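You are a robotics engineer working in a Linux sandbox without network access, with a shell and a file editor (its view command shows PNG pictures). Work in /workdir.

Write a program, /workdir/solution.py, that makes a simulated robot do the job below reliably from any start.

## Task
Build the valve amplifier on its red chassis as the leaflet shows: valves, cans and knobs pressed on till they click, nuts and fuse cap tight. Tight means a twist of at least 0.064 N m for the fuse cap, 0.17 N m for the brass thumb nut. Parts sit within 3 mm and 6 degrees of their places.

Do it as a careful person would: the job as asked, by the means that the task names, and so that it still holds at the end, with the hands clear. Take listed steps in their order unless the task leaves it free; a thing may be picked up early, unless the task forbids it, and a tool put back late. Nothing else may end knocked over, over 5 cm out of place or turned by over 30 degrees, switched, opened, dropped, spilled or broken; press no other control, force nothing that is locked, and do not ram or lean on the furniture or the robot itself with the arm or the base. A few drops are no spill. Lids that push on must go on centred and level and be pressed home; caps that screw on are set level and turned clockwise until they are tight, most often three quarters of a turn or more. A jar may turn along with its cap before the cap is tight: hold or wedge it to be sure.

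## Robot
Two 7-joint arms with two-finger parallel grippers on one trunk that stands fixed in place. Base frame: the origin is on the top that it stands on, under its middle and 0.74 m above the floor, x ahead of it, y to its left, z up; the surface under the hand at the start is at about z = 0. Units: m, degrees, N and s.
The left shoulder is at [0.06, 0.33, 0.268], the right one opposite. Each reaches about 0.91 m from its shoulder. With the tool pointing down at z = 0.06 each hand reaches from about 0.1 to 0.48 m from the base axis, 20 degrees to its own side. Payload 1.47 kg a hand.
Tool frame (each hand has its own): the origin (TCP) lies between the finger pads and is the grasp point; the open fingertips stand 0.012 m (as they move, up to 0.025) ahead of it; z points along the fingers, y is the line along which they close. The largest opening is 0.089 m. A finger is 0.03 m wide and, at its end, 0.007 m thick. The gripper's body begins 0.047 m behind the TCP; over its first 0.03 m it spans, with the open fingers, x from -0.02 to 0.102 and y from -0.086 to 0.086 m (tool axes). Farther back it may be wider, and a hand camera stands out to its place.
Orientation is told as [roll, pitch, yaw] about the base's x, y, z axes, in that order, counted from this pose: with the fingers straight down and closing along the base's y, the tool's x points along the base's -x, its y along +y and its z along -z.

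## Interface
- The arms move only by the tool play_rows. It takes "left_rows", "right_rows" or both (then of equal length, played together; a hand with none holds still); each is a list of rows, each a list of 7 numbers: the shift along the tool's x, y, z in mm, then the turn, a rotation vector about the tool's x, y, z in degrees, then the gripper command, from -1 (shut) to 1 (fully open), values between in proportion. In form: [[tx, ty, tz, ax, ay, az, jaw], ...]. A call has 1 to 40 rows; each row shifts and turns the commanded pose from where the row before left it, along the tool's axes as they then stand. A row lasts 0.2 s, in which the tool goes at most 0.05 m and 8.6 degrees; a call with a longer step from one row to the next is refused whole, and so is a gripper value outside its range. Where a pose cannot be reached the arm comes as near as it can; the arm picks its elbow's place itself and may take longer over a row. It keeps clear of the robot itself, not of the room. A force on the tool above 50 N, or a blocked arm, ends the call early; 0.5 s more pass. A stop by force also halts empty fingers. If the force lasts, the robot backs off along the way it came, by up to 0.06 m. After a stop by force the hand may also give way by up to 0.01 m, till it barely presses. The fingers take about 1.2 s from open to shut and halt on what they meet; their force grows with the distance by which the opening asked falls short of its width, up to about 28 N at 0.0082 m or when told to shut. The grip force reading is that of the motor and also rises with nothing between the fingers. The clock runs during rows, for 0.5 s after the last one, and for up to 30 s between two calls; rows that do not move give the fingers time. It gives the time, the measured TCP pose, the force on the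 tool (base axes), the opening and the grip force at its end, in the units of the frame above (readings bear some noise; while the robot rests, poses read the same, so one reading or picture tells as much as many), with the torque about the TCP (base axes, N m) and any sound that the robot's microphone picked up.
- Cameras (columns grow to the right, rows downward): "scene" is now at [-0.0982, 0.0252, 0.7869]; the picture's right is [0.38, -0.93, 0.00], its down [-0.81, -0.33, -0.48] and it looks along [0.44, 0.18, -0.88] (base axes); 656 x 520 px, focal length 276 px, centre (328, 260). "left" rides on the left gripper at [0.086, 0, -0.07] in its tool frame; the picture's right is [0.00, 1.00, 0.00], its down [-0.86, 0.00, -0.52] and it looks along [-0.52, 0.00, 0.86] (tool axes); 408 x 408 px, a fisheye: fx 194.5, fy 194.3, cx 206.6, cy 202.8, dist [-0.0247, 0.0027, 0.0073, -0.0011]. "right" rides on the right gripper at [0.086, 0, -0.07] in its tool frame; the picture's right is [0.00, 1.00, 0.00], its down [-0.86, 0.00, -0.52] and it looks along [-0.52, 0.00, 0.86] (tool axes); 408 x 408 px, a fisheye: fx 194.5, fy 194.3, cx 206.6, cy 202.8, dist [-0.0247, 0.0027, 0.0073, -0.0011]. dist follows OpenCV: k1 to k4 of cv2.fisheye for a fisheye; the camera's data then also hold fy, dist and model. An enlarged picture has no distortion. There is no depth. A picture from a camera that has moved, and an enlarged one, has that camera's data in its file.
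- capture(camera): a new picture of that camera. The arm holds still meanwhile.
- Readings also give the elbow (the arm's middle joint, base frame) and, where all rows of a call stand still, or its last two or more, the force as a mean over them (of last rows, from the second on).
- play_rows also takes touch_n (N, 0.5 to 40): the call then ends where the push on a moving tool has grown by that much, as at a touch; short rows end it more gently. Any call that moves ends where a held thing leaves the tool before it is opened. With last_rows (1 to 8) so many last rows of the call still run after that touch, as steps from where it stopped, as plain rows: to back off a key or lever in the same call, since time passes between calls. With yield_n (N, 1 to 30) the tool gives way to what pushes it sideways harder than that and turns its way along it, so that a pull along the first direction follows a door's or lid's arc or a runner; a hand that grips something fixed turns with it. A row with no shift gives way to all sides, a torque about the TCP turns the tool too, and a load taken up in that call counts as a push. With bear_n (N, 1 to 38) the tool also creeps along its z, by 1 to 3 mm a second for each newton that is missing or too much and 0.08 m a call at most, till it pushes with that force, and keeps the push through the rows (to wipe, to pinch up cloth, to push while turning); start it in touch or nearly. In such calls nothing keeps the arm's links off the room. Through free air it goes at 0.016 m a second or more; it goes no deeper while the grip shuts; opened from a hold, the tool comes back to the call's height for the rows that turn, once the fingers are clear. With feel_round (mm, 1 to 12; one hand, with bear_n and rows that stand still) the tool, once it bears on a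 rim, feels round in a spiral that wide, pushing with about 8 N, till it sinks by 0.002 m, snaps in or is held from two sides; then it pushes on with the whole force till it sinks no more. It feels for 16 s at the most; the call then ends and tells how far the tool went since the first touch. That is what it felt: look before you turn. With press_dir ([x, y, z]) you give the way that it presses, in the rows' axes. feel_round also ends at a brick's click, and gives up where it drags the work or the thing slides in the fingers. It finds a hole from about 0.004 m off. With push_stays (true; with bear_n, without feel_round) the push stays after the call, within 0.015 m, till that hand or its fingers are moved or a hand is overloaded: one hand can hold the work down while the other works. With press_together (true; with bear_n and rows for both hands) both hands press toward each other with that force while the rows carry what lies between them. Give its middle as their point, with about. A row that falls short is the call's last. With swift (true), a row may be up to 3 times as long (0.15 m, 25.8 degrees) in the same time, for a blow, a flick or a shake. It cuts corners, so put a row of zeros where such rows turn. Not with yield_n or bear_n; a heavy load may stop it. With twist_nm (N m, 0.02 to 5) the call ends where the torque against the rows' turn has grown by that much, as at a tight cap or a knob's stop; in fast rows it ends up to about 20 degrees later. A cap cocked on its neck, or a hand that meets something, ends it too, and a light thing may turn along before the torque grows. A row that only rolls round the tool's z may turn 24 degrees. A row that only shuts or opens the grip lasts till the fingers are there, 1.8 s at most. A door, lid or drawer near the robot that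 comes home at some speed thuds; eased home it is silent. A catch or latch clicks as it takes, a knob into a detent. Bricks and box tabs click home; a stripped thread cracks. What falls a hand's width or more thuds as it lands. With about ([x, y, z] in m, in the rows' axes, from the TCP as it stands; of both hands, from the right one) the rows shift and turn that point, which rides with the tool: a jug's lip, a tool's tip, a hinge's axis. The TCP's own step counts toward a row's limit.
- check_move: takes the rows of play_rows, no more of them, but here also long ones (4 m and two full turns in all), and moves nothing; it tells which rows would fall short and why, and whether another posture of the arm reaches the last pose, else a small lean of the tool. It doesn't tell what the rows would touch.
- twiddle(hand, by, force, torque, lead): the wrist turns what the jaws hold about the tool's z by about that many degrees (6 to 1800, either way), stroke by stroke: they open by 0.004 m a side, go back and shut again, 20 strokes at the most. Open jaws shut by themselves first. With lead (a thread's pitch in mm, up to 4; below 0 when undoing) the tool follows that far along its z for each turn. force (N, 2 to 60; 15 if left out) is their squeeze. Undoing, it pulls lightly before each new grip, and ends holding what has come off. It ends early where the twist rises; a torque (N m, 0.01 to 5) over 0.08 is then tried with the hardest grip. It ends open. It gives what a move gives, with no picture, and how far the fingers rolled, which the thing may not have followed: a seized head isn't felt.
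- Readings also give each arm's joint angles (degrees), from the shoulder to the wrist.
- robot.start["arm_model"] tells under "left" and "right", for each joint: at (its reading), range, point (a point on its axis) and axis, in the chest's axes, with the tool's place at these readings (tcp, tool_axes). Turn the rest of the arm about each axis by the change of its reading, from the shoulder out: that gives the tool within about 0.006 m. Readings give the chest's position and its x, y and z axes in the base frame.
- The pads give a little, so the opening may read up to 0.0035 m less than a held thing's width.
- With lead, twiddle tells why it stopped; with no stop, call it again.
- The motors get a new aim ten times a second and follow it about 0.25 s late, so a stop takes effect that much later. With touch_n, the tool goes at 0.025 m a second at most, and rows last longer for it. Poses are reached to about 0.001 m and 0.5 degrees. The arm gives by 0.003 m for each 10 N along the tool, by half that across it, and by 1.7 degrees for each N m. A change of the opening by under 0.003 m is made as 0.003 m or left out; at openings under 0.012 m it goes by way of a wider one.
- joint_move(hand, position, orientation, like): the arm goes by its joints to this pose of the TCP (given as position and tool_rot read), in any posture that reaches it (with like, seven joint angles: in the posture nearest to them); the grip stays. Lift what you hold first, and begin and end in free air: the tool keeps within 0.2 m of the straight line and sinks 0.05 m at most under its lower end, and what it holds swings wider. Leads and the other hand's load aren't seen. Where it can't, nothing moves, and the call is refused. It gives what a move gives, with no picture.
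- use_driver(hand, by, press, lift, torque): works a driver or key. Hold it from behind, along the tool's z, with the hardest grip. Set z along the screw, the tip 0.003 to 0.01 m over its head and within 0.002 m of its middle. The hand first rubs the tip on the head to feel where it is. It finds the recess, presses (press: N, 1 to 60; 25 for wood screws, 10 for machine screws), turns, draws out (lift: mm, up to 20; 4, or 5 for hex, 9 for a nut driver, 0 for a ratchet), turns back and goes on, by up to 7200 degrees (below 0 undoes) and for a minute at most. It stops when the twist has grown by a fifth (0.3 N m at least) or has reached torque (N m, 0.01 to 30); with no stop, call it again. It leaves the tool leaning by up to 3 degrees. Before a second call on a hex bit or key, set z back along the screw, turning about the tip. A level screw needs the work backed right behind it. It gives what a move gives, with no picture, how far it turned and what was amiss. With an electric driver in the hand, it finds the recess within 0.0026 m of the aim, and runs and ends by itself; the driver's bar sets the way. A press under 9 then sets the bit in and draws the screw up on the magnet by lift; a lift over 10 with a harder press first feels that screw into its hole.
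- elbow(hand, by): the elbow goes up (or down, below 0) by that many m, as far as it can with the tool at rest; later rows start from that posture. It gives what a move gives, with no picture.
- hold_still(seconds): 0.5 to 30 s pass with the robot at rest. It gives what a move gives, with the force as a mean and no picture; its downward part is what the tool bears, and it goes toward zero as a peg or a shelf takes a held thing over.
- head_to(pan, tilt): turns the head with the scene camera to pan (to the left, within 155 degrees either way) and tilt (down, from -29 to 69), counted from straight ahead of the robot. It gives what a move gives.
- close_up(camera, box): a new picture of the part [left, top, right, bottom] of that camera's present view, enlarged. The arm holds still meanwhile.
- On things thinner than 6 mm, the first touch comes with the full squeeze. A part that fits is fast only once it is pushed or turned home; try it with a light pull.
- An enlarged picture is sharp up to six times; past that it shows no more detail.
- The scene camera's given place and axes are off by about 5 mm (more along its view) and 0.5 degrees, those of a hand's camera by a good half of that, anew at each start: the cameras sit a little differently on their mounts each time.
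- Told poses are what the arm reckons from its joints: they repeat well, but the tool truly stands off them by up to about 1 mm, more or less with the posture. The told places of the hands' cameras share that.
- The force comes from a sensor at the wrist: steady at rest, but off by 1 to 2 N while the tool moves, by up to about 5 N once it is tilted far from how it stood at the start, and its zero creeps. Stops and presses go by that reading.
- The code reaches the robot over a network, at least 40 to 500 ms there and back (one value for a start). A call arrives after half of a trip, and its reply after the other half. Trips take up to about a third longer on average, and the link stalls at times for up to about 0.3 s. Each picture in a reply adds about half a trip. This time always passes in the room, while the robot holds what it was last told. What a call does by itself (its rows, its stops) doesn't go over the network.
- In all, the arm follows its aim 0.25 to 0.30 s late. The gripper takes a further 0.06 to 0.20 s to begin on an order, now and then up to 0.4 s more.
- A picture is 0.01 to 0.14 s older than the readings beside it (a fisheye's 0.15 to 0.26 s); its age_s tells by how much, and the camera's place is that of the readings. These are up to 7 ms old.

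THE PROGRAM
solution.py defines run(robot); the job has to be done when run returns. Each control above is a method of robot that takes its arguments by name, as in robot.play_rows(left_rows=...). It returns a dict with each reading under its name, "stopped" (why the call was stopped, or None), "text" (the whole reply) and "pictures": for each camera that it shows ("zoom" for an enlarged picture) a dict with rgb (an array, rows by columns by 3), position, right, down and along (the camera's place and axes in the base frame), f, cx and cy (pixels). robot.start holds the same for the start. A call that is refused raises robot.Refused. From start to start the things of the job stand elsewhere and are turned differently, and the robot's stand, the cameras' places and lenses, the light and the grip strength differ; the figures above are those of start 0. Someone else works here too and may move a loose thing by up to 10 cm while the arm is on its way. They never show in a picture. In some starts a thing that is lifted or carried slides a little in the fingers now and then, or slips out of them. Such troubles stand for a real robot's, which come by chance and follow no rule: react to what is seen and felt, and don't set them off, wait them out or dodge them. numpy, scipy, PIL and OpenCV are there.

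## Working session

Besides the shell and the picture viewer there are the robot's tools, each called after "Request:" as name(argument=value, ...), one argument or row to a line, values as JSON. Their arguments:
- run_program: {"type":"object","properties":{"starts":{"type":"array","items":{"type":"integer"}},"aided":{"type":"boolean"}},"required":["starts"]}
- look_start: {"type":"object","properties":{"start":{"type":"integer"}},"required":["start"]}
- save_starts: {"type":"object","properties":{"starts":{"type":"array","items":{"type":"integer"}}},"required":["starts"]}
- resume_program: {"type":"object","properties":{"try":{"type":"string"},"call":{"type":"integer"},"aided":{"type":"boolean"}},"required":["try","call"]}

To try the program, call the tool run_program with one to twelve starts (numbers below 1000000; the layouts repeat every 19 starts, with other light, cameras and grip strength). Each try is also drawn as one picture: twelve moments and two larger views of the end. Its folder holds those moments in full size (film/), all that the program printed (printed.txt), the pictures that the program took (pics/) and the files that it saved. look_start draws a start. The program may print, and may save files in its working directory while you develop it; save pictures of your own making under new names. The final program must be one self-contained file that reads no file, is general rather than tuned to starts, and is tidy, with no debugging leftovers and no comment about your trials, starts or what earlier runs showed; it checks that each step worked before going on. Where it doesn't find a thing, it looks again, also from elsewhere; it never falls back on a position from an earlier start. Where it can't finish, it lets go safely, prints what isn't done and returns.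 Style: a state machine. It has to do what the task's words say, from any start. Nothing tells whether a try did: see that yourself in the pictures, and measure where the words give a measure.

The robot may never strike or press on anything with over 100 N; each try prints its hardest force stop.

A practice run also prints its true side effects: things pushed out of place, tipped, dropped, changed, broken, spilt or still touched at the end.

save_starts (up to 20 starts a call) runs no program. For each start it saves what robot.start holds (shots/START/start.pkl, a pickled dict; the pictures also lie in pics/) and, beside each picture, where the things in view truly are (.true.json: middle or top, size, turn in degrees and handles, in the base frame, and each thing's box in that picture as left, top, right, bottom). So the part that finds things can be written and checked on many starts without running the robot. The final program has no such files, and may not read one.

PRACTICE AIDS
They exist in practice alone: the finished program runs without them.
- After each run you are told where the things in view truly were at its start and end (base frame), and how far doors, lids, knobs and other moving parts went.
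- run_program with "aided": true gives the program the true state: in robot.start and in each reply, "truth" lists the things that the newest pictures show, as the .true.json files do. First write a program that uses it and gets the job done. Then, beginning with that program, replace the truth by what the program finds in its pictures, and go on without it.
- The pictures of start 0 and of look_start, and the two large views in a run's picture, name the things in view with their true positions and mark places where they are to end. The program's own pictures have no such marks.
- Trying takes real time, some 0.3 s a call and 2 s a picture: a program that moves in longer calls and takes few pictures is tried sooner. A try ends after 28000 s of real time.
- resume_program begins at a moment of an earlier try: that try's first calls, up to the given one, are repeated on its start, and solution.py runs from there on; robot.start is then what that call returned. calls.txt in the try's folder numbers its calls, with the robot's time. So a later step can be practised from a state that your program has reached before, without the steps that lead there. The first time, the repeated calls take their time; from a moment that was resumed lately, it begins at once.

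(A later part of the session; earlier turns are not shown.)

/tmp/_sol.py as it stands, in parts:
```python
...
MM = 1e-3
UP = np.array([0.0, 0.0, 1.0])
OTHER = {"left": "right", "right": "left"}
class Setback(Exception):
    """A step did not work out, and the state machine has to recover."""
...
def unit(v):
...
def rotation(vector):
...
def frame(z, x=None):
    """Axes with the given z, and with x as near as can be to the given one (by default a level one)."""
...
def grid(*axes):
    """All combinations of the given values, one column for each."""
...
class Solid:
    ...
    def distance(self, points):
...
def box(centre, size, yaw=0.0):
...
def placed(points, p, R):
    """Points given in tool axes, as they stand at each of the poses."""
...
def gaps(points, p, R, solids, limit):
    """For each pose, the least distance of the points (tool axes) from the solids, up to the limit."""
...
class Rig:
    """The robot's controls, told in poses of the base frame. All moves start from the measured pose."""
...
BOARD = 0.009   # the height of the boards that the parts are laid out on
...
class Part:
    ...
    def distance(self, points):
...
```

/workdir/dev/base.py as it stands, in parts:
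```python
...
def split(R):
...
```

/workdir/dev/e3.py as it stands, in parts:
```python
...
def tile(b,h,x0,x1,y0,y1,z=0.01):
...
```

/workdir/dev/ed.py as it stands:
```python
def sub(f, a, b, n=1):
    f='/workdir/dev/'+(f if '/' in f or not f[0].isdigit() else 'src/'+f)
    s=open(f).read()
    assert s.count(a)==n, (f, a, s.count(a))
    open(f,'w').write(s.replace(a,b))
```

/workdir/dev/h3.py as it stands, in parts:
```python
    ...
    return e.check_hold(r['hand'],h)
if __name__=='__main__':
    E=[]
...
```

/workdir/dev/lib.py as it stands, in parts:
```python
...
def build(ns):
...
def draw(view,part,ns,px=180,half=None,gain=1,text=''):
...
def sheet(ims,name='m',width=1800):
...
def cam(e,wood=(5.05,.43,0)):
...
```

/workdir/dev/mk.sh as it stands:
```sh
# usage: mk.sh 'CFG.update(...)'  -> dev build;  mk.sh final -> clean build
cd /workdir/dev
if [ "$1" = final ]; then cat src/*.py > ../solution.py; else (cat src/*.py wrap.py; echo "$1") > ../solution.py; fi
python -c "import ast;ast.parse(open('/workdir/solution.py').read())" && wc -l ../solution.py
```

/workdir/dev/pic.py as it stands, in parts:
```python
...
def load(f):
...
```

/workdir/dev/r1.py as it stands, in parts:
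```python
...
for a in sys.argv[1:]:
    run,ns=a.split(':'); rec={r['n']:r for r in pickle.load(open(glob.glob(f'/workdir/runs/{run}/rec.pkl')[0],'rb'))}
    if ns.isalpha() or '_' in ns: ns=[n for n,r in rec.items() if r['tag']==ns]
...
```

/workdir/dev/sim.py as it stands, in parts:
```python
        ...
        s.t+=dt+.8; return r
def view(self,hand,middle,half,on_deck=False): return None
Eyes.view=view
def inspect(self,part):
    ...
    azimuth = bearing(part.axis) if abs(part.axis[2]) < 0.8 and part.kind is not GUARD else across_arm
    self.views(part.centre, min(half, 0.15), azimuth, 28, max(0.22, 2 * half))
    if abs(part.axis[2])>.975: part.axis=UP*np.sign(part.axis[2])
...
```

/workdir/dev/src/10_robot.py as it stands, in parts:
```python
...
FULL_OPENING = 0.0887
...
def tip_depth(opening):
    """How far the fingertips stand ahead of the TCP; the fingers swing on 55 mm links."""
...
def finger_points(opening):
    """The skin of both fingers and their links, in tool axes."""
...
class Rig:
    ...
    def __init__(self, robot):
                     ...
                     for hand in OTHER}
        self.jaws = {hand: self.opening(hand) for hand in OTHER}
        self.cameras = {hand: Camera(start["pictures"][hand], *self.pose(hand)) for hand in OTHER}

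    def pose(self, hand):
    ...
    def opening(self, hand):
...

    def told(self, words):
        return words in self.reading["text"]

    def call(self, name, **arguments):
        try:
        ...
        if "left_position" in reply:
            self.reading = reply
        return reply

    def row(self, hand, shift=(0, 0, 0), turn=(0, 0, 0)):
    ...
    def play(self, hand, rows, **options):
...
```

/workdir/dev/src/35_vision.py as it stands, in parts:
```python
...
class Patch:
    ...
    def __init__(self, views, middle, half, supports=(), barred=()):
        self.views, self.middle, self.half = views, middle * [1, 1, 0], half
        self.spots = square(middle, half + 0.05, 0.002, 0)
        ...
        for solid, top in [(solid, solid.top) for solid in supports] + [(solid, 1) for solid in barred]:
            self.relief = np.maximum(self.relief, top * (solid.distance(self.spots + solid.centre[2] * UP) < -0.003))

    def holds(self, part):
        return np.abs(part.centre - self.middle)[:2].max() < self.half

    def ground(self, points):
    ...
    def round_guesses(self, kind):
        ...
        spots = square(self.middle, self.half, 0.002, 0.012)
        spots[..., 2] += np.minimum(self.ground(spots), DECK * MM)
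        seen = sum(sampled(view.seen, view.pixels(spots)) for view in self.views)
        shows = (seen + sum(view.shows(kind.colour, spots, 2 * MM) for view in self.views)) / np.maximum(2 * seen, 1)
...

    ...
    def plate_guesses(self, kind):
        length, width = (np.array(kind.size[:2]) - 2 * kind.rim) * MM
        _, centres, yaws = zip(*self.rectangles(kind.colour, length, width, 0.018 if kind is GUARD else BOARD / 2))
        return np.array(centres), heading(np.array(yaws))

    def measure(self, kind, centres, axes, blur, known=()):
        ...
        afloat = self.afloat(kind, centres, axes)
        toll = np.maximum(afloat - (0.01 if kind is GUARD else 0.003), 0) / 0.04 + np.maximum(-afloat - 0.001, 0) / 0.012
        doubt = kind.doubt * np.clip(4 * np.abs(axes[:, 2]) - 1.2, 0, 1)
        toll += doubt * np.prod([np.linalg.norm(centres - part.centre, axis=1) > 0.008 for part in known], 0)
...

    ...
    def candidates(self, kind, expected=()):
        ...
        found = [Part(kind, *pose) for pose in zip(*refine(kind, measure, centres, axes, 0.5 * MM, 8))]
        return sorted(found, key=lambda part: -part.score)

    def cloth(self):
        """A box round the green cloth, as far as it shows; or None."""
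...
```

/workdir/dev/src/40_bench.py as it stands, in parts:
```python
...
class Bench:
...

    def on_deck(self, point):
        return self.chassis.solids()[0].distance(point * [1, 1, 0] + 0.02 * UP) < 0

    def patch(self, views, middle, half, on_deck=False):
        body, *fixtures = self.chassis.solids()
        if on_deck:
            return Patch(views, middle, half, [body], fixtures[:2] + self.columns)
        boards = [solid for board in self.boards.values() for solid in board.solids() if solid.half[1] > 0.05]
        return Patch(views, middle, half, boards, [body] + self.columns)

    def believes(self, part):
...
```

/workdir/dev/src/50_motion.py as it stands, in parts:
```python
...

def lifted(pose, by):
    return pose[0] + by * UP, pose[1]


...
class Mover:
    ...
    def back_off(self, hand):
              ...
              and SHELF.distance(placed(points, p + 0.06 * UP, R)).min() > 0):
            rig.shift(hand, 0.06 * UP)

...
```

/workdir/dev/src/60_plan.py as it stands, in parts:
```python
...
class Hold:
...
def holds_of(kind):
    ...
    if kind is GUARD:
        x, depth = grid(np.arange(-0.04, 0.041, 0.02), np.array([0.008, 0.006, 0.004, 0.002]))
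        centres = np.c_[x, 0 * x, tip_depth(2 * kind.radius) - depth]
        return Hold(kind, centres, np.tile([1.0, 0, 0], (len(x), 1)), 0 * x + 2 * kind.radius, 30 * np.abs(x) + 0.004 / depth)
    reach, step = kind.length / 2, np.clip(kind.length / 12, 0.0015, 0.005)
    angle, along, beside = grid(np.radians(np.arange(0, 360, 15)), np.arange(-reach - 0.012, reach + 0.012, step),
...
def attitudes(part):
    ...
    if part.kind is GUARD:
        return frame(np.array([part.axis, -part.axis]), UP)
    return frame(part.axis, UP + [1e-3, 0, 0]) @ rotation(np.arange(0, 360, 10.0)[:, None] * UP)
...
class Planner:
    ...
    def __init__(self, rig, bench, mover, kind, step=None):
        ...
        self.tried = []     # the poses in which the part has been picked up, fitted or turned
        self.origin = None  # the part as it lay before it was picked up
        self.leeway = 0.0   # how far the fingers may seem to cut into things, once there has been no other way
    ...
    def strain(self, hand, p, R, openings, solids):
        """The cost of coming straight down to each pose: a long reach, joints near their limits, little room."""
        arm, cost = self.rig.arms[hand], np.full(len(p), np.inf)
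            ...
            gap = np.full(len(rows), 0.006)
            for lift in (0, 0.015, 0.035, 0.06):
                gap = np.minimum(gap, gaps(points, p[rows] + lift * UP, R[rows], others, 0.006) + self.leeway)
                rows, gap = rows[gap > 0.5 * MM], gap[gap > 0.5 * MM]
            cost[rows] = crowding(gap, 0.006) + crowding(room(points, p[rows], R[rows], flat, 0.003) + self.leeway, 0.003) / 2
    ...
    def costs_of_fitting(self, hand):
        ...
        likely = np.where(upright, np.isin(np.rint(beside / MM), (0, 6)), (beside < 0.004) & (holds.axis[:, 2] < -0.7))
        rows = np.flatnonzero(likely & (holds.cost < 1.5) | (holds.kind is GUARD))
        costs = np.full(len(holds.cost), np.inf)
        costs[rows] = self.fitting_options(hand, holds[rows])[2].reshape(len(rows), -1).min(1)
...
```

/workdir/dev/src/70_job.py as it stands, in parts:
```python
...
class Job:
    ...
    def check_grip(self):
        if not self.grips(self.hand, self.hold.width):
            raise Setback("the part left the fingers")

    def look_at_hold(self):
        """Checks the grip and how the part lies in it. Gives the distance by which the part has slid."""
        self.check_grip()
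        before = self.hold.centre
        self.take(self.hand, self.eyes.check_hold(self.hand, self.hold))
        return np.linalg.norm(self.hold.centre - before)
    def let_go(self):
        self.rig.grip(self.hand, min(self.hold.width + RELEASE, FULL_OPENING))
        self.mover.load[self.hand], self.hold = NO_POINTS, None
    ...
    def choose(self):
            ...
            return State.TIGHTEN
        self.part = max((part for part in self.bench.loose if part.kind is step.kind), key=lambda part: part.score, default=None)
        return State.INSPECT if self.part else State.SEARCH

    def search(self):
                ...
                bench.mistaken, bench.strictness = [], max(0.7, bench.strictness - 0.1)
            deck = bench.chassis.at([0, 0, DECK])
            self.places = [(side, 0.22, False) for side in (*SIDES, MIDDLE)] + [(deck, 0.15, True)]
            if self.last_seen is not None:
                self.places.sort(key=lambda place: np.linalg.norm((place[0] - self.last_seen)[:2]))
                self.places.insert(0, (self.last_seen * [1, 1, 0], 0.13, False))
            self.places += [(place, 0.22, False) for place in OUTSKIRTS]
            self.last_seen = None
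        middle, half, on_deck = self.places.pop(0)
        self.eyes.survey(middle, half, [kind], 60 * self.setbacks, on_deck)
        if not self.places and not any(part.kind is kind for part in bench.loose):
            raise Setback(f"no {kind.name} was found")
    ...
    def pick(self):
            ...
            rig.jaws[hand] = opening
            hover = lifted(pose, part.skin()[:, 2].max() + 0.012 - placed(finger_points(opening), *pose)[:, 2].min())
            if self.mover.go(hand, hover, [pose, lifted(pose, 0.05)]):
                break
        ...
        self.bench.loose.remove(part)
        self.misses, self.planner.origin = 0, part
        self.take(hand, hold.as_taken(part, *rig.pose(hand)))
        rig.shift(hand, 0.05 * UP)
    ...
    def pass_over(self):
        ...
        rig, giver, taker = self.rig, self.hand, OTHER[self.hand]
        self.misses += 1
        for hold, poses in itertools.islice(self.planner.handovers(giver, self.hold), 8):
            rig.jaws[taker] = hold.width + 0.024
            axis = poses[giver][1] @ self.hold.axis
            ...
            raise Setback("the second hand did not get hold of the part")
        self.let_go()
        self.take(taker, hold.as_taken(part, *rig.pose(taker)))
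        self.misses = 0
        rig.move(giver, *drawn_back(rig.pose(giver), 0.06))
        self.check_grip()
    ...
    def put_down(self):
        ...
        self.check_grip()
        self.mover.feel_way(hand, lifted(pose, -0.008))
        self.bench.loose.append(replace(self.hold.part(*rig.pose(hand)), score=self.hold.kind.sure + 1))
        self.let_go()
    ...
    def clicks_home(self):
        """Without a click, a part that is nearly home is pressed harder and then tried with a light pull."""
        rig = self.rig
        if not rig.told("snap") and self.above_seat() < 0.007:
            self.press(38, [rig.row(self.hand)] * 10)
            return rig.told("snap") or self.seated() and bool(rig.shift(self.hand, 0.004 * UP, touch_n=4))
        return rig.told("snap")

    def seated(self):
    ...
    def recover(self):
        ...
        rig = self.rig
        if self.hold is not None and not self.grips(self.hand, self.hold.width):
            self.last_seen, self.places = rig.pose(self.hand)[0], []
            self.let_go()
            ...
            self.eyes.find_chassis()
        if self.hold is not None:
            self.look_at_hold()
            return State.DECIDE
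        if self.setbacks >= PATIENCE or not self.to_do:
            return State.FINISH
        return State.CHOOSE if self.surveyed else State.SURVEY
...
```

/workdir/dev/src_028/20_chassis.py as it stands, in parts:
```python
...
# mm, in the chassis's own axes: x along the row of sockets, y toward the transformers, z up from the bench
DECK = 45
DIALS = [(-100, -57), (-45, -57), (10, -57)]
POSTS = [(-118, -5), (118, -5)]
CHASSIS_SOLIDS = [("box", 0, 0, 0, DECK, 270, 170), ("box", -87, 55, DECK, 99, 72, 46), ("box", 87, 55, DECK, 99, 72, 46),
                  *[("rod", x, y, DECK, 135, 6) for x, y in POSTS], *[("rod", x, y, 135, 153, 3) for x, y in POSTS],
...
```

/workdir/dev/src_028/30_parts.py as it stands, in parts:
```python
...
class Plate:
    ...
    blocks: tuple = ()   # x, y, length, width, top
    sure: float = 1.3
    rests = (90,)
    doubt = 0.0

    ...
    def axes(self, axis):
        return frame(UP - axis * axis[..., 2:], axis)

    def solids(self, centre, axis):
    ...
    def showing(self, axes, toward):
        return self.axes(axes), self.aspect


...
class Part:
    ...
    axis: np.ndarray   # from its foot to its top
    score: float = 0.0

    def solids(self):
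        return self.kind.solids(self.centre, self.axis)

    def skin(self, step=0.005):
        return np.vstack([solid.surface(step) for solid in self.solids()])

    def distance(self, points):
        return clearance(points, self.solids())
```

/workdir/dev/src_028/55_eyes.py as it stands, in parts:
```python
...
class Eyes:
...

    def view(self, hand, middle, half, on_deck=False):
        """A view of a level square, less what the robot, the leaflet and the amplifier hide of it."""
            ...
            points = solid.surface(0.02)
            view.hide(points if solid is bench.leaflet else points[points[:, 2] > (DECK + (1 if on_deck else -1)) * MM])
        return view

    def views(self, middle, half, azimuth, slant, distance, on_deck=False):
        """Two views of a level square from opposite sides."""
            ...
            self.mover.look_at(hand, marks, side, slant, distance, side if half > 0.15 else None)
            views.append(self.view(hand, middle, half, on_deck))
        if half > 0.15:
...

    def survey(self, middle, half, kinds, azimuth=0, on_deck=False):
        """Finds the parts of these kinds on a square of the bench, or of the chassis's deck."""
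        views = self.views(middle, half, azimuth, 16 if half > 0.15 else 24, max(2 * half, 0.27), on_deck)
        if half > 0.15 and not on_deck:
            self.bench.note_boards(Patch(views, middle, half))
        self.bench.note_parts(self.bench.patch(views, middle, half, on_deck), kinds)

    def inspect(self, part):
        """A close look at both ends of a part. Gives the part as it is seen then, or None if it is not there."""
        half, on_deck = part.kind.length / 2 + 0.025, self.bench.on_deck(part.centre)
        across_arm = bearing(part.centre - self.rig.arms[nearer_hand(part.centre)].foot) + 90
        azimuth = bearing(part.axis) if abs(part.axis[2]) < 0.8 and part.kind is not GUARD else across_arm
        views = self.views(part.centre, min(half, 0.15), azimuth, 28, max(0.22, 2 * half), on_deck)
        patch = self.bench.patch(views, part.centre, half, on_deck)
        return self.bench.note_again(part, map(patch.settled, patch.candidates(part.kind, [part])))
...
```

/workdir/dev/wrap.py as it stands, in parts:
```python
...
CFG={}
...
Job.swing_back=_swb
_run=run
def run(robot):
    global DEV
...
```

```bash
cd /workdir/dev && cp -r src src_030 && python - <<'EOF'
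from ed import sub
# clicks
sub('10_robot.py','''        self.jaws = {hand: self.opening(hand) for hand in OTHER}
''','''        self.jaws = {hand: self.opening(hand) for hand in OTHER}
        self.clicked = False   # set whenever a click is heard
''')
sub('10_robot.py','''    def told(self, words):
        return words in self.reading["text"]

''','')
sub('10_robot.py','''            self.reading = reply
        return reply''','''            self.reading = reply
            self.clicked |= "snap" in reply["text"]
        return reply''')
sub('70_job.py','''        """Without a click, a part that is nearly home is pressed harder and then tried with a light pull."""
        rig = self.rig
        if not rig.told("snap") and self.above_seat() < 0.007:
            self.press(38, [rig.row(self.hand)] * 10)
            return rig.told("snap") or self.seated() and bool(rig.shift(self.hand, 0.004 * UP, touch_n=4))
        return rig.told("snap")
''','''        """Whether the part has clicked; if it is nearly home, it is pressed harder till it does."""
        rig = self.rig
        if not rig.clicked and self.above_seat() < 0.007:
            self.press(38, [rig.row(self.hand)] * 10)
            rig.play(self.hand, [rig.row(self.hand)])
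        return rig.clicked
''')
sub('70_job.py','''        self.misses += 1
        self.planner.tried.append(pose)
''','''        self.misses, rig.clicked = self.misses + 1, False
        self.planner.tried.append(pose)
''')
# odd grips
sub('70_job.py','''        if self.hold is not None and not self.grips(self.hand, self.hold.width):
            self.last_seen''','''        if self.hold is not None and rig.opening(self.hand) < 0.0012:
            self.last_seen''')
sub('70_job.py','''        if self.hold is not None:
            self.look_at_hold()
''','''        if self.hold is not None:
            if not self.grips(self.hand, self.hold.width):
                return State.PUT_DOWN
            self.look_at_hold()
''')
sub('70_job.py','''            raise Setback("the part left the fingers")''','''            raise Setback("the part has slipped")''')
sub('70_job.py','''        self.check_grip()
        self.mover.feel_way(hand, lifted(pose, -0.008))
''','''        self.mover.feel_way(hand, lifted(pose, -0.008))
''')
sub('70_job.py','''        self.let_go()
        rig.shift(hand, 0.05 * UP)
        self.setbacks += 1
''','''        self.let_go()
        rig.move(hand, *lifted(rig.pose(hand), 0.05))
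        self.setbacks += 1
''')
sub('70_job.py','''        self.rig.grip(self.hand, min(self.hold.width + RELEASE, FULL_OPENING))''','''        self.rig.grip(self.hand, min(max(self.hold.width, self.rig.opening(self.hand)) + RELEASE, FULL_OPENING))''')
# the way up
sub('50_motion.py','''def lifted(pose, by):
    return pose[0] + by * UP, pose[1]
''','''def upward(R):
    """The steepest way up that leads out between the fingers."""
    return unit(UP - R[..., 2:, 1] * R[..., 1])


def lifted(pose, by):
    return pose[0] + by * upward(pose[1]), pose[1]
''')
sub('50_motion.py','''            rig.shift(hand, 0.06 * UP)''','''            rig.move(hand, *lifted((p, R), 0.06))''')
sub('60_plan.py','''            for lift in (0, 0.015, 0.035, 0.06):
                gap = np.minimum(gap, gaps(points, p[rows] + lift * UP, R[rows], others, 0.006) + self.leeway)
''','''            for out, up in ((0, 0), (0.015, 0), (0, 0.025), (0.04, 0), (0, 0.06)):
                gap = np.minimum(gap, gaps(points, p[rows] + out * upward(R[rows]) + up * UP, R[rows], others, 0.006) + self.leeway)
''')
sub('60_plan.py','''"""The cost of coming straight down to each pose: a''','''"""The cost of coming down to each pose and going up again: a''')
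sub('70_job.py','''            hover = lifted(pose, part.skin()[:, 2].max() + 0.012 - placed(finger_points(opening), *pose)[:, 2].min())
''','''            up = upward(pose[1])
            hover = lifted(pose, (part.skin() @ up).max() + 0.012 - (placed(finger_points(opening), *pose) @ up).min())
''')
# the guard, rolled
sub('30_parts.py','''    sure: float = 1.3
    rests''','''    sure: float = 1.3
    roll: float = 0.0    # degrees about its length
    rests''')
sub('30_parts.py','''        return frame(UP - axis * axis[..., 2:], axis)
''','''        return frame(UP - axis * axis[..., 2:], axis) @ rotation([self.roll, 0, 0])
''')
sub('30_parts.py','''    score: float = 0.0

    def solids(self):
        return self.kind.solids(self.centre, self.axis)
''','''    score: float = 0.0
    roll: float = 0.0  # of the guard, if it has fallen on something

    @property
    def shape(self):
        return replace(self.kind, roll=self.roll) if self.roll else self.kind

    def solids(self):
        return self.shape.solids(self.centre, self.axis)
''')
sub('60_plan.py','''        return frame(np.array([part.axis, -part.axis]), UP)''','''        return frame(np.array([part.axis, -part.axis]), part.shape.axes(part.axis)[:, 2])''')
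sub('60_plan.py','''        x, depth = grid(np.arange(-0.04, 0.041, 0.02), np.array([0.008, 0.006, 0.004, 0.002]))
        centres = np.c_[x, 0 * x, tip_depth(2 * kind.radius) - depth]
        return Hold(kind, centres, np.tile([1.0, 0, 0], (len(x), 1)), 0 * x + 2 * kind.radius, 30 * np.abs(x) + 0.004 / depth)
''','''        along, depth, pitch = grid(np.arange(-25, 26) * 0.005, np.array([0.008, 0.006, 0.004, 0.002]), [-30, -10, 0, 10, 30])
        axes = rotation(pitch[:, None] * [0, 1, 0])[:, :, 0]
        centres = (tip_depth(2 * kind.radius) - depth)[:, None] * UP + along[:, None] * axes
        holds = Hold(kind, centres, axes, 0 * along + 2 * kind.radius, 30 * np.abs(along) + 0.004 / depth + 0.5 * (pitch != 0))
        return holds[(pitch != 0) | (np.abs(along) < 0.041)]
''')
sub('60_plan.py','''        rows = np.flatnonzero(likely & (holds.cost < 1.5) | (holds.kind is GUARD))
''','''        rows = np.flatnonzero(np.abs(holds.axis[:, 2]) < 0.01 if holds.kind is GUARD else likely & (holds.cost < 1.5))
''')
sub('70_job.py','''        self.misses, self.planner.origin = 0, part
''','''        self.misses, self.planner.origin = 0, self.planner.origin or part
''')
sub('60_plan.py','# the part as it lay before it was picked up','# the part as it lay before it was first picked up')
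EOF
sed -n 1,32p lib.py; cat i3.py | head -40
```

```text
import glob,pickle,json,sys,os,time
import numpy as np
def build(ns):
    src=''.join(open(f).read() for f in sorted(glob.glob('/workdir/dev/src/*.py')))
    open('/tmp/_sol.py','w').write(src)
    exec(compile(src,'/tmp/_sol.py','exec'),ns)
def logpath(S):
    return sorted(glob.glob(f'/workdir/runs/01[567]_start{S}/log.pkl'))[-1]
def loadlog(S): return pickle.load(open(logpath(S),'rb'))
def truth(S):
    th={}
    for f in glob.glob(f'/workdir/shots/{S%19}/pics/*.true.json'):
        for t in json.load(open(f))['things']: th[(t['name'],tuple(t['centre']))]=t
    return list(th.values())
REG={'right':(0.25,-0.12),'left':(0.29,0.50)}
def survey_views(S,h,ns,step=0.0007):
    cal=pickle.load(open('/workdir/dev/cal.pkl','rb')); log=loadlog(S)
    return [ns['View']([l[2] for l in log if l[0]==f'sur{k}' and l[1]==h],cam(cal[S][1][h]),np.r_[REG[h],0],0.22,step) for k in(0,1)]
def kind_of(name,ns):
    for k,v in {'rectifier':'RECTIFIER','power':'POWER_VALVE','small valve':'SMALL_VALVE','screening':'CAN','cap':'CAP','knob':'KNOB','nut':'NUT','guard':'GUARD','fuse':'FUSE'}.items():
        if k in name and 'board' not in name: return ns[v]
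def draw(view,part,ns,px=180,half=None,gain=1,text=''):
    import cv2
    k=part.kind; half=half or (k.length/2+0.012)
    c=view.pixels(part.centre); s=half/view.step*1.08; M=np.array([[0,-1,0],[-1,0,0]],float)*0
    sc=px/(2*s); M=np.array([[-sc,0,px/2+c[0]*sc],[0,-sc,px/2+c[1]*sc]])
    im=cv2.warpAffine(np.clip(view.colours*gain,0,255).astype(np.uint8),M,(px,px),flags=cv2.INTER_CUBIC)
    tw=ns['unit'](view.eye-part.centre); F,a=k.showing(part.axis[None],tw[None]); F=F[0]; a=[c[0] for c in a] if hasattr(k,'profile') else a
    for p,o in zip(view.pixels(a[0]@F.T+part.centre),a[2]):
        q=M@np.r_[p,1]; cv2.circle(im,(int(round(q[0]*16)),int(round(q[1]*16))),12,(255,0,0) if o else (0,255,0),-1,cv2.LINE_AA,4)
    cv2.putText(im,text,(1,10),0,0.36,(255,0,255),1,cv2.LINE_AA)
    return im
from i1 import *
np.set_printoptions(precision=2,suppress=True,linewidth=200)
ims=[]
for run in ('028_start136','028_start124'):
  for a,b in pairs(run,'small valve'):
    c=a['part'][1]
    if c[2]<.03: continue
    half=SMALL_VALVE.length/2+.025
    V=[View([r['pic']],cam(r['error'],r['wood']),c,half,np.clip(half/200,.0003,.0007)) for r in(a,b)]
    t=min([t for t in a['truth']+b['truth'] if t['name']=='small valve'],key=lambda t:np.linalg.norm(t['centre']-c))
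    P=Patch(V,c,half,[box([*c[:2],.0045],[.3,.3,.009])]); print(run,a['n'],c*1e3,a['part'][2],t['centre'],t['tilt'])
    for d in (.5,0):
        object.__setattr__(SMALL_VALVE,'doubt',d)
        for f in P.candidates(SMALL_VALVE,[Part(SMALL_VALVE,c,a['part'][2])])[:3]:
            f=P.settled(f); print('  ',d,(f.centre-t['centre'])*1e3,f.axis,round(f.score,2))
    ims+=[cv2.resize(r['pic']['rgb'],(300,300),interpolation=cv2.INTER_AREA) for r in(a,b)]
sheet(ims,width=1200)
```

```bash
cd /workdir/dev && python - <<'EOF'
from ed import sub
sub('20_chassis.py','''DECK = 45
''','''DECK, TOPS = 45, 99   # the heights of the deck and of the transformers
''')
sub('20_chassis.py','("box", -87, 55, DECK, 99, 72, 46), ("box", 87, 55, DECK, 99, 72, 46)','*[("box", x, 55, DECK, TOPS, 72, 46) for x in (-87, 87)]')
sub('40_bench.py','''    def on_deck(self, point):
        return self.chassis.solids()[0].distance(point * [1, 1, 0] + 0.02 * UP) < 0

    def patch(self, views, middle, half, on_deck=False):
        body, *fixtures = self.chassis.solids()
        if on_deck:
            return Patch(views, middle, half, [body], fixtures[:2] + self.columns)
        boards = [solid for board in self.boards.values() for solid in board.solids() if solid.half[1] > 0.05]
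        return Patch(views, middle, half, boards, [body] + self.columns)
''','''    def over_deck(self, point):
        return point[2] > DECK * MM and self.chassis.solids()[0].distance(point * [1, 1, 0] + 0.02 * UP) < 0

    def patch(self, views, middle, half):
        """A patch of the bench, of the deck or of the top of what stands on the deck, by where its middle is."""
        _, body, *fixtures = self.standing()
        boards = [solid for board in self.boards.values() for solid in board.solids() if solid.half[1] > 0.05]
        if middle[2] > TOPS * MM:
            return Patch(views, middle, half, [*boards, body, *fixtures], self.columns)
        if self.over_deck(middle):
            return Patch(views, middle, half, [*boards, body], fixtures[:2] + self.columns)
        return Patch(views, middle, half, boards, [body, *self.columns])
''')
sub('35_vision.py','self.views, self.middle, self.half = views, middle * [1, 1, 0], half','self.views, self.middle, self.half = views, middle, half')
sub('35_vision.py','* UP) < -0.003))','* UP) < -0.0025))')
sub('35_vision.py','''        return np.abs(part.centre - self.middle)[:2].max() < self.half
''','''        return np.abs(part.centre - self.middle)[:2].max() < self.half and part.centre[2] > self.middle[2]
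''')
sub('35_vision.py','''        spots[..., 2] += np.minimum(self.ground(spots), DECK * MM)
''','''        spots[..., 2] += np.where(self.ground(spots) < 1, self.ground(spots), DECK * MM)
''')
sub('35_vision.py','''        _, centres, yaws = zip(*self.rectangles(kind.colour, length, width, 0.018 if kind is GUARD else BOARD / 2))
''','''        heights = self.middle[2] + np.array([-0.012, 0.018, 0.048]) if kind is GUARD else [BOARD / 2]
        _, centres, yaws = zip(*(found for z in heights for found in self.rectangles(kind.colour, length, width, z)))
''')
sub('35_vision.py','''        toll = np.maximum(afloat - (0.01 if kind is GUARD else 0.003), 0) / 0.04 + np.maximum(-afloat - 0.001, 0) / 0.012
''','''        toll = (kind.name != GUARD.name) * np.maximum(afloat - 0.003, 0) / 0.04 + np.maximum(-afloat - 0.001, 0) / 0.012
''')
sub('35_vision.py','''        return sorted(found, key=lambda part: -part.score)

''','''        found.sort(key=lambda part: -part.score)
        return [self.rolled(found[0])] if kind is GUARD else found

    def rolled(self, guard):
        """The guard, rolled about its length if it then fits the views clearly better."""
        options = [guard]
        for roll in np.arange(-70, 71, 10.0):
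            kind, pose = replace(GUARD, roll=roll), (guard.centre[None], guard.axis[None])
            for blur in (2, 1, 0.5):
                *pose, scores = refine(kind, partial(self.measure, kind), *pose, blur * MM, 8)
            options.append(Part(GUARD, pose[0][0], pose[1][0], scores[0] - 0.05 * (roll != 0), roll))
        return max(options, key=lambda part: part.score)

''')
sub('55_eyes.py','def view(self, hand, middle, half, on_deck=False):','def view(self, hand, middle, half):')
sub('55_eyes.py','points[points[:, 2] > (DECK + (1 if on_deck else -1)) * MM])','points[points[:, 2] > max(middle[2], (DECK - 1) * MM)])')
sub('55_eyes.py','def views(self, middle, half, azimuth, slant, distance, on_deck=False):','def views(self, middle, half, azimuth, slant, distance):')
sub('55_eyes.py','self.view(hand, middle, half, on_deck))','self.view(hand, middle, half))')
sub('55_eyes.py','''    def survey(self, middle, half, kinds, azimuth=0, on_deck=False):
        """Finds the parts of these kinds on a square of the bench, or of the chassis's deck."""
        views = self.views(middle, half, azimuth, 16 if half > 0.15 else 24, max(2 * half, 0.27), on_deck)
        if half > 0.15 and not on_deck:
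            self.bench.note_boards(Patch(views, middle, half))
        self.bench.note_parts(self.bench.patch(views, middle, half, on_deck), kinds)
''','''    def survey(self, middle, half, kinds, azimuth=0):
        """Finds the parts of these kinds on a square of the bench or of the amplifier."""
        views = self.views(middle, half, azimuth, 16 if half > 0.15 else 24, max(2 * half, 0.27))
        if half > 0.15:
            self.bench.note_boards(Patch(views, middle, half))
        self.bench.note_parts(self.bench.patch(views, middle, half), kinds)
''')
sub('55_eyes.py','''        half, on_deck = part.kind.length / 2 + 0.025, self.bench.on_deck(part.centre)
''','''        half = part.kind.length / 2 + 0.025
''')
sub('55_eyes.py','max(0.22, 2 * half), on_deck)','max(0.22, 2 * half))')
sub('55_eyes.py','self.bench.patch(views, part.centre, half, on_deck)','self.bench.patch(views, part.centre, half)')
sub('70_job.py','''        self.part = max((part for part in self.bench.loose if part.kind is step.kind), key=lambda part: part.score, default=None)
        return State.INSPECT if self.part else State.SEARCH
''','''        alike = [part for part in self.bench.loose if part.kind is step.kind]
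        if not alike or len(alike) < self.bench.needed(step.kind) and (self.places or self.last_seen is not None):
            return State.SEARCH
        self.part = max(alike, key=lambda part: part.score + 0.5 * self.bench.over_deck(part.centre))
        return State.INSPECT
''')
sub('70_job.py','''            deck = bench.chassis.at([0, 0, DECK])
            self.places = [(side, 0.22, False) for side in (*SIDES, MIDDLE)] + [(deck, 0.15, True)]
            if self.last_seen is not None:
                self.places.sort(key=lambda place: np.linalg.norm((place[0] - self.last_seen)[:2]))
                self.places.insert(0, (self.last_seen * [1, 1, 0], 0.13, False))
            self.places += [(place, 0.22, False) for place in OUTSKIRTS]
            self.last_seen = None
        middle, half, on_deck = self.places.pop(0)
        self.eyes.survey(middle, half, [kind], 60 * self.setbacks, on_deck)
''','''            self.places = [(side, 0.22) for side in (*SIDES, MIDDLE)] + [(bench.chassis.at([0, 0, z + 1]), 0.15) for z in (DECK, TOPS)]
            if self.last_seen is not None:
                self.places.sort(key=lambda place: np.linalg.norm((place[0] - self.last_seen)[:2]))
                self.places.insert(2 * bench.over_deck(self.last_seen), (self.last_seen * [1, 1, 0], 0.13))
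            self.places += [(place, 0.22) for place in OUTSKIRTS]
            self.last_seen = None
        self.eyes.survey(*self.places.pop(0), [kind], 60 * self.setbacks)
''')
sub('sim.py','def view(self,hand,middle,half,on_deck=False)','def view(self,hand,middle,half)')
EOF
cat > g1.py <<'EOF'
from lib import *
import types,cv2
build(globals()); G=globals()
np.set_printoptions(precision=1,suppress=True,linewidth=200)
def offline(run,fitted,chassis,groups,middle,half,kind,expected=()):
    rec={r['n']:r for r in pickle.load(open(f'/workdir/runs/{run}/rec.pkl','rb'))}
    b=Bench([]); b.chassis=chassis; b.lost=False; b.fitted=list(LEAFLET[:fitted]); b.leaflet=box([2,0,.1],[.1,.1,.1])
    out=[]
    for ns in groups:
        V=[]
        for n in ns:
            r=rec[n]; arm=types.SimpleNamespace(links=lambda q:[])
            rig=types.SimpleNamespace(photograph=lambda h,p:r['pic'],cameras={r['hand']:cam(r['error'],r['wood'])},opening=lambda h:r['opening'],pose=lambda h:r['pose'],arms=dict(left=arm,right=arm),joints=lambda h:0)
            V.append(Eyes(rig,b,None).view(r['hand'],middle,half))
        t=time.time(); f=b.patch(V,middle,half).candidates(kind,expected); out.append((V,f,[t for n in ns for t in rec[n]['truth']],time.time()-t))
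    return out
if __name__=='__main__':
    rec=pickle.load(open('/workdir/runs/030_start126/rec.pkl','rb')); ns=[r['n'] for r in rec if r['n']>330]
    single=[n for n in ns if n-1 not in ns and n+1 not in ns]; groups=list(zip(single[::2],single[1::2]))[:9]
    c=Chassis(.2735,.2253,-89.92); ims=[]
    for g,(V,f,T,dt) in zip(groups,offline('030_start126',7,c,groups,c.at([0,0,100]),.15,GUARD)):
        p=f[0]; print(g,(p.centre-[.301,.209,.104])*1e3,p.axis*100,p.roll,f'{p.score:.2f} {dt:.1f}s')
        ims+=[draw(v,Part(p.shape,p.centre,p.axis),G,300) for v in V]
    sheet(ims)
EOF
python g1.py
```

```text
(333, 336) [-0.9  0.5 -1.6] [ -2.1 100.   -0.4] 20.0 1.68 2.0s
(455, 458) [-0.5  0.2 -0.9] [ -1.9 100.    0.3] 20.0 1.70 1.9s
(541, 544) [-1.   0.7 -2.4] [   2.3 -100.     0.3] -20.0 1.53 1.9s
(634, 637) [-0.2  0.4 -0.7] [   2.1 -100.     0.1] -20.0 1.70 2.0s
(720, 723) [-0.7  0.6 -0.9] [ -2.  100.    0.3] 20.0 1.67 1.8s
(806, 809) [-1.   0.6 -2. ] [   2.4 -100.     0.6] -20.0 1.52 1.9s
(898, 901) [-0.5  0.5 -1.2] [ -1.9 100.    0. ] 20.0 1.69 1.9s
(986, 989) [-0.2  0.4 -0.9] [   2.  -100.     0.2] -20.0 1.64 2.0s
(1072, 1075) [-0.9  0.9 -2.3] [   2.3 -100.     0.2] -20.0 1.56 1.9s
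```

View /workdir/pics/m.png

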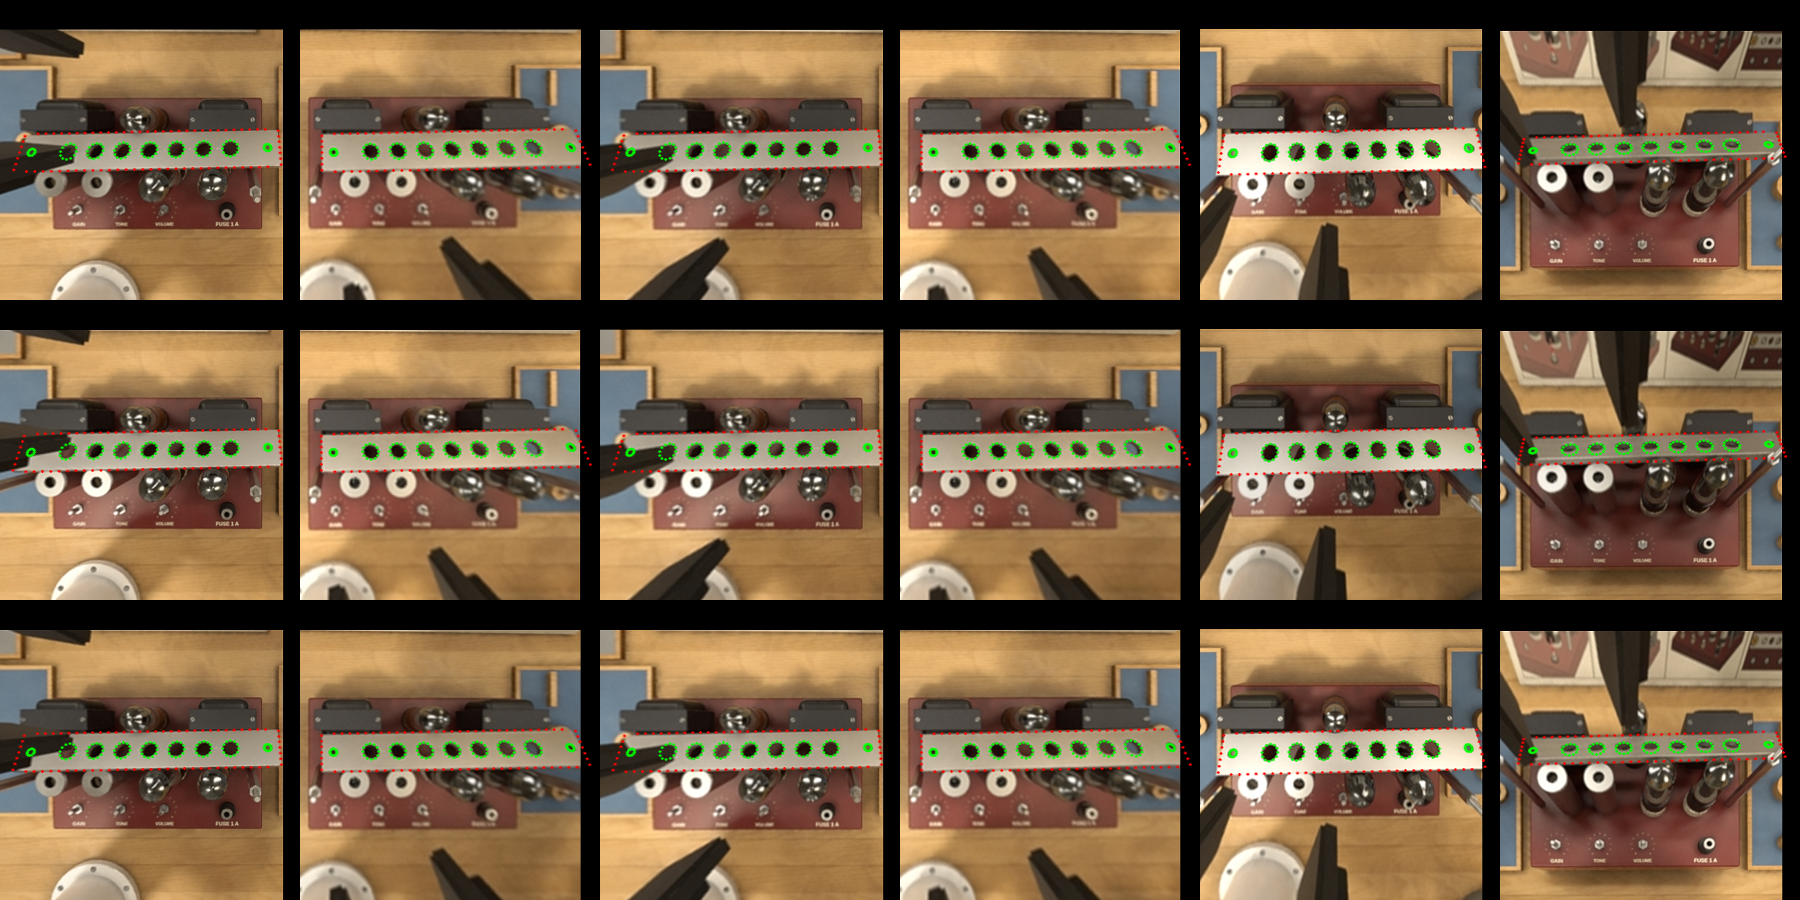

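```bash
cd /workdir/dev && cat > g2.py <<'EOF'
from g1 import *
E=[]
for run in sorted(glob.glob('/workdir/runs/030*')):
    run=run.split('/')[-1]; rec=[r for r in pickle.load(open(f'/workdir/runs/{run}/rec.pkl','rb')) if r['tag']=='inspect' and r['part'][0]=='valve guard'][:2]
    c,a=rec[0]['part'][1:]
    (V,f,T,dt),=offline(run,0,Chassis(.3,.6,0),[[r['n'] for r in rec]],c,.155,GUARD,[Part(GUARD,c,a)])
    t=[t for t in T if 'guard' in t['name']][0]; E.append([*(f[0].centre-t['centre'])*1e3,f[0].roll,f[0].score*10,f[0].axis[2]*57])
print(np.array(E).T)
EOF
python g2.py; python - <<'EOF'
from ed import sub
sub('30_parts.py','''        return self.axes(axes), self.aspect
''','''        """As for a round part. Where it has no rim, the outline of a side that faces the eye is its lower edge."""
        own, (points, across, outline, *faces) = self.axes(axes), self.aspect
        facing = outline & (self.rim == 0) & (np.einsum("ni,nij->nj", toward, own) @ across.T > 0)
        return own, (points - np.float32(facing[..., None] * self.size[2] * MM * UP), across, outline, *faces)
''')
sub('lib.py',"a=[c[0] for c in a] if hasattr(k,'profile') else a","a=[c[0] for c in a] if hasattr(k,'profile') else [a[0][0],*a[1:]]")
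EOF
python g2.py; python g1.py
```

```text
[[ 0.8 -1.6 -0.8  1.2 -0.3  0.6 -0.4 -0.5  0.3 -0.4 -0.6 -1.2]
 [-0.8 -0.1  1.2 -0.  -0.5 -0.5  1.5  1.  -1.3 -1.2  0.7 -0.8]
 [-0.7  2.5 -0.5 -0.6 -0.4  0.1  0.2 -1.  -0.5  0.1  0.8  0.6]
 [ 0.   0.   0.   0.   0.   0.   0.   0.   0.   0.   0.   0. ]
 [20.3 19.5 18.3 19.5 20.5 20.5 19.6 18.1 19.8 18.3 16.2 19.7]
 [ 0.2 -0.  -0.1 -0.1  0.3 -0.1  0.   0.2  0.3 -0.1  0.   0. ]]
[[ 0.6 -1.6 -0.8  1.3 -0.4  0.5 -0.5 -0.6  0.4 -0.5 -0.8 -1.3]
 [-0.8  0.   1.2 -0.1 -0.4 -0.6  1.5  1.1 -1.3 -1.2  0.7 -0.8]
 [-0.2  2.3  0.2 -0.4 -0.1  0.3  0.6 -0.4 -0.2  0.5  1.   0.9]
 [ 0.   0.   0.   0.   0.   0.   0.   0.   0.   0.   0.   0. ]
 [19.5 17.7 18.6 19.2 19.8 19.6 18.6 18.3 18.8 18.1 15.5 18.6]
 [-0.1  0.1  0.1  0.1  0.4  0.1  0.1  0.2 -0.3 -0.1  0.  -0. ]]
(333, 336) [-0.3  0.6 -0.7] [ -1.9 100.    0. ] 30.0 1.68 2.0s
(455, 458) [-0.1  0.  -0.5] [ -1.8 100.    0.1] 30.0 1.71 1.9s
(541, 544) [-0.2  0.8 -0.1] [   2.2 -100.     0.4] -30.0 1.60 2.0s
(634, 637) [ 0.   0.4 -0.3] [   2.2 -100.     0.4] -30.0 1.72 2.0s
(720, 723) [-0.5  0.3 -0.6] [ -2.  100.    0.2] 30.0 1.67 2.1s
(806, 809) [-0.3  0.8  0.3] [ -2.3 100.   -0.2] 30.0 1.60 2.1s
(898, 901) [-0.1  0.4 -0.2] [   1.8 -100.    -0.6] -30.0 1.71 2.0s
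(986, 989) [ 0.2  0.4 -0.4] [   2.1 -100.     0.3] -30.0 1.64 2.0s
(1072, 1075) [-0.3  1.3 -0.1] [ -2.3 100.    0.2] 30.0 1.62 2.0s
```

Request:
save_starts(
  starts=[126],
)

```text
shots/126: start.pkl, pics/000_scene.true.json, pics/000_right.true.json, pics/000_left.true.json
```

```bash
cd /workdir/dev && python - <<'EOF'
from ed import sub
sub('wrap.py','''_run=run
''','''_ri=Rig.__init__
def _rinit(self,robot):
    if 'start' not in CFG or 'arm_model' in robot.start: return _ri(self,robot)
    now=robot.start; robot.start=CFG['start']
    for p in robot.start['pictures'].values(): p['rgb']=np.zeros((408,408,3))
    _ri(self,robot); self.reading=now; self.jaws={h:self.opening(h) for h in OTHER}
Rig.__init__=_rinit
_run=run
''')
EOF
cat > st.py <<'EOF'
import pickle,sys,base64
s=pickle.load(open(f'/workdir/shots/{sys.argv[1]}/start.pkl','rb')); s.pop('truth',None); s['text']=''
for p in s['pictures'].values(): p['rgb']=None
print(f"import base64;CFG['start']=_pk.loads(base64.b64decode({base64.b64encode(pickle.dumps(s))}))")
EOF
ls ../shots/126 && bash mk.sh "$(python st.py 126);CFG.update(bad=8,tmax=2600,steps=[7],virtual=list(range(7)))"
```

```text
pics
start.pkl
2412 ../solution.py
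```

```bash
cd /workdir; wc -l dev/src/* solution.py; ls runs | tail -5; tail -c 600 solution.py
```

```text
   145 dev/src/00_head.py
   252 dev/src/10_robot.py
   128 dev/src/20_chassis.py
   214 dev/src/30_parts.py
   255 dev/src/35_vision.py
   147 dev/src/40_bench.py
   251 dev/src/50_motion.py
   138 dev/src/55_eyes.py
   347 dev/src/60_plan.py
   432 dev/src/70_job.py
  2412 solution.py
  4721 total
030_start132
030_start136
030_start137
030_start138
030_start139
9jH4oJAt4BHP6uy/sVtXPtHP8Xp4bCJoCdlZWjKXZQoXZQoRwAAAAAAAAAARwAAAAAAAAAARz/wAAAAAAAAZV2UKEe/5qwIMSbpeUc/5pUYKpkwvkcAAAAAAAAAAGVdlChHP6/YraufVZtHP6/y5I6Kcd5HP+/gDRtxdY5lXZQoR7/ob2lEZzgdRz/kqMFUyYXwRz99fb9If8uSZV2UKEc/49PDYRNAT0c/54x+KCQLeEe/0Xp4bCJoCmVdlChHv+h7sv7FbV1HP+SbpeNT989Hv0OpKjBVMmFlXZQoR78qNuLrHEMtR79TqSowVTJhR7/wAAAAAAAAZWVo012UKImJiYmJiYllaNVdlChHP9jGPxQSBbxHP6ul41P3ztlHP5Xp4bCJoCdlaNddlChdlChHv/AAAAAAAABHv1OpKjBVMmFHPyo24uscQy1lXZQoR79TqSowVTJhRz/wAAAAAAAAR79TqSowVTJhZV2UKEe/Kjbi6xxDLUe/U6kqMFUyYUe/8AAAAAAAAGVldXV1Lg=='));CFG.update(bad=8,tmax=2600,steps=[7],virtual=list(range(7)))
```

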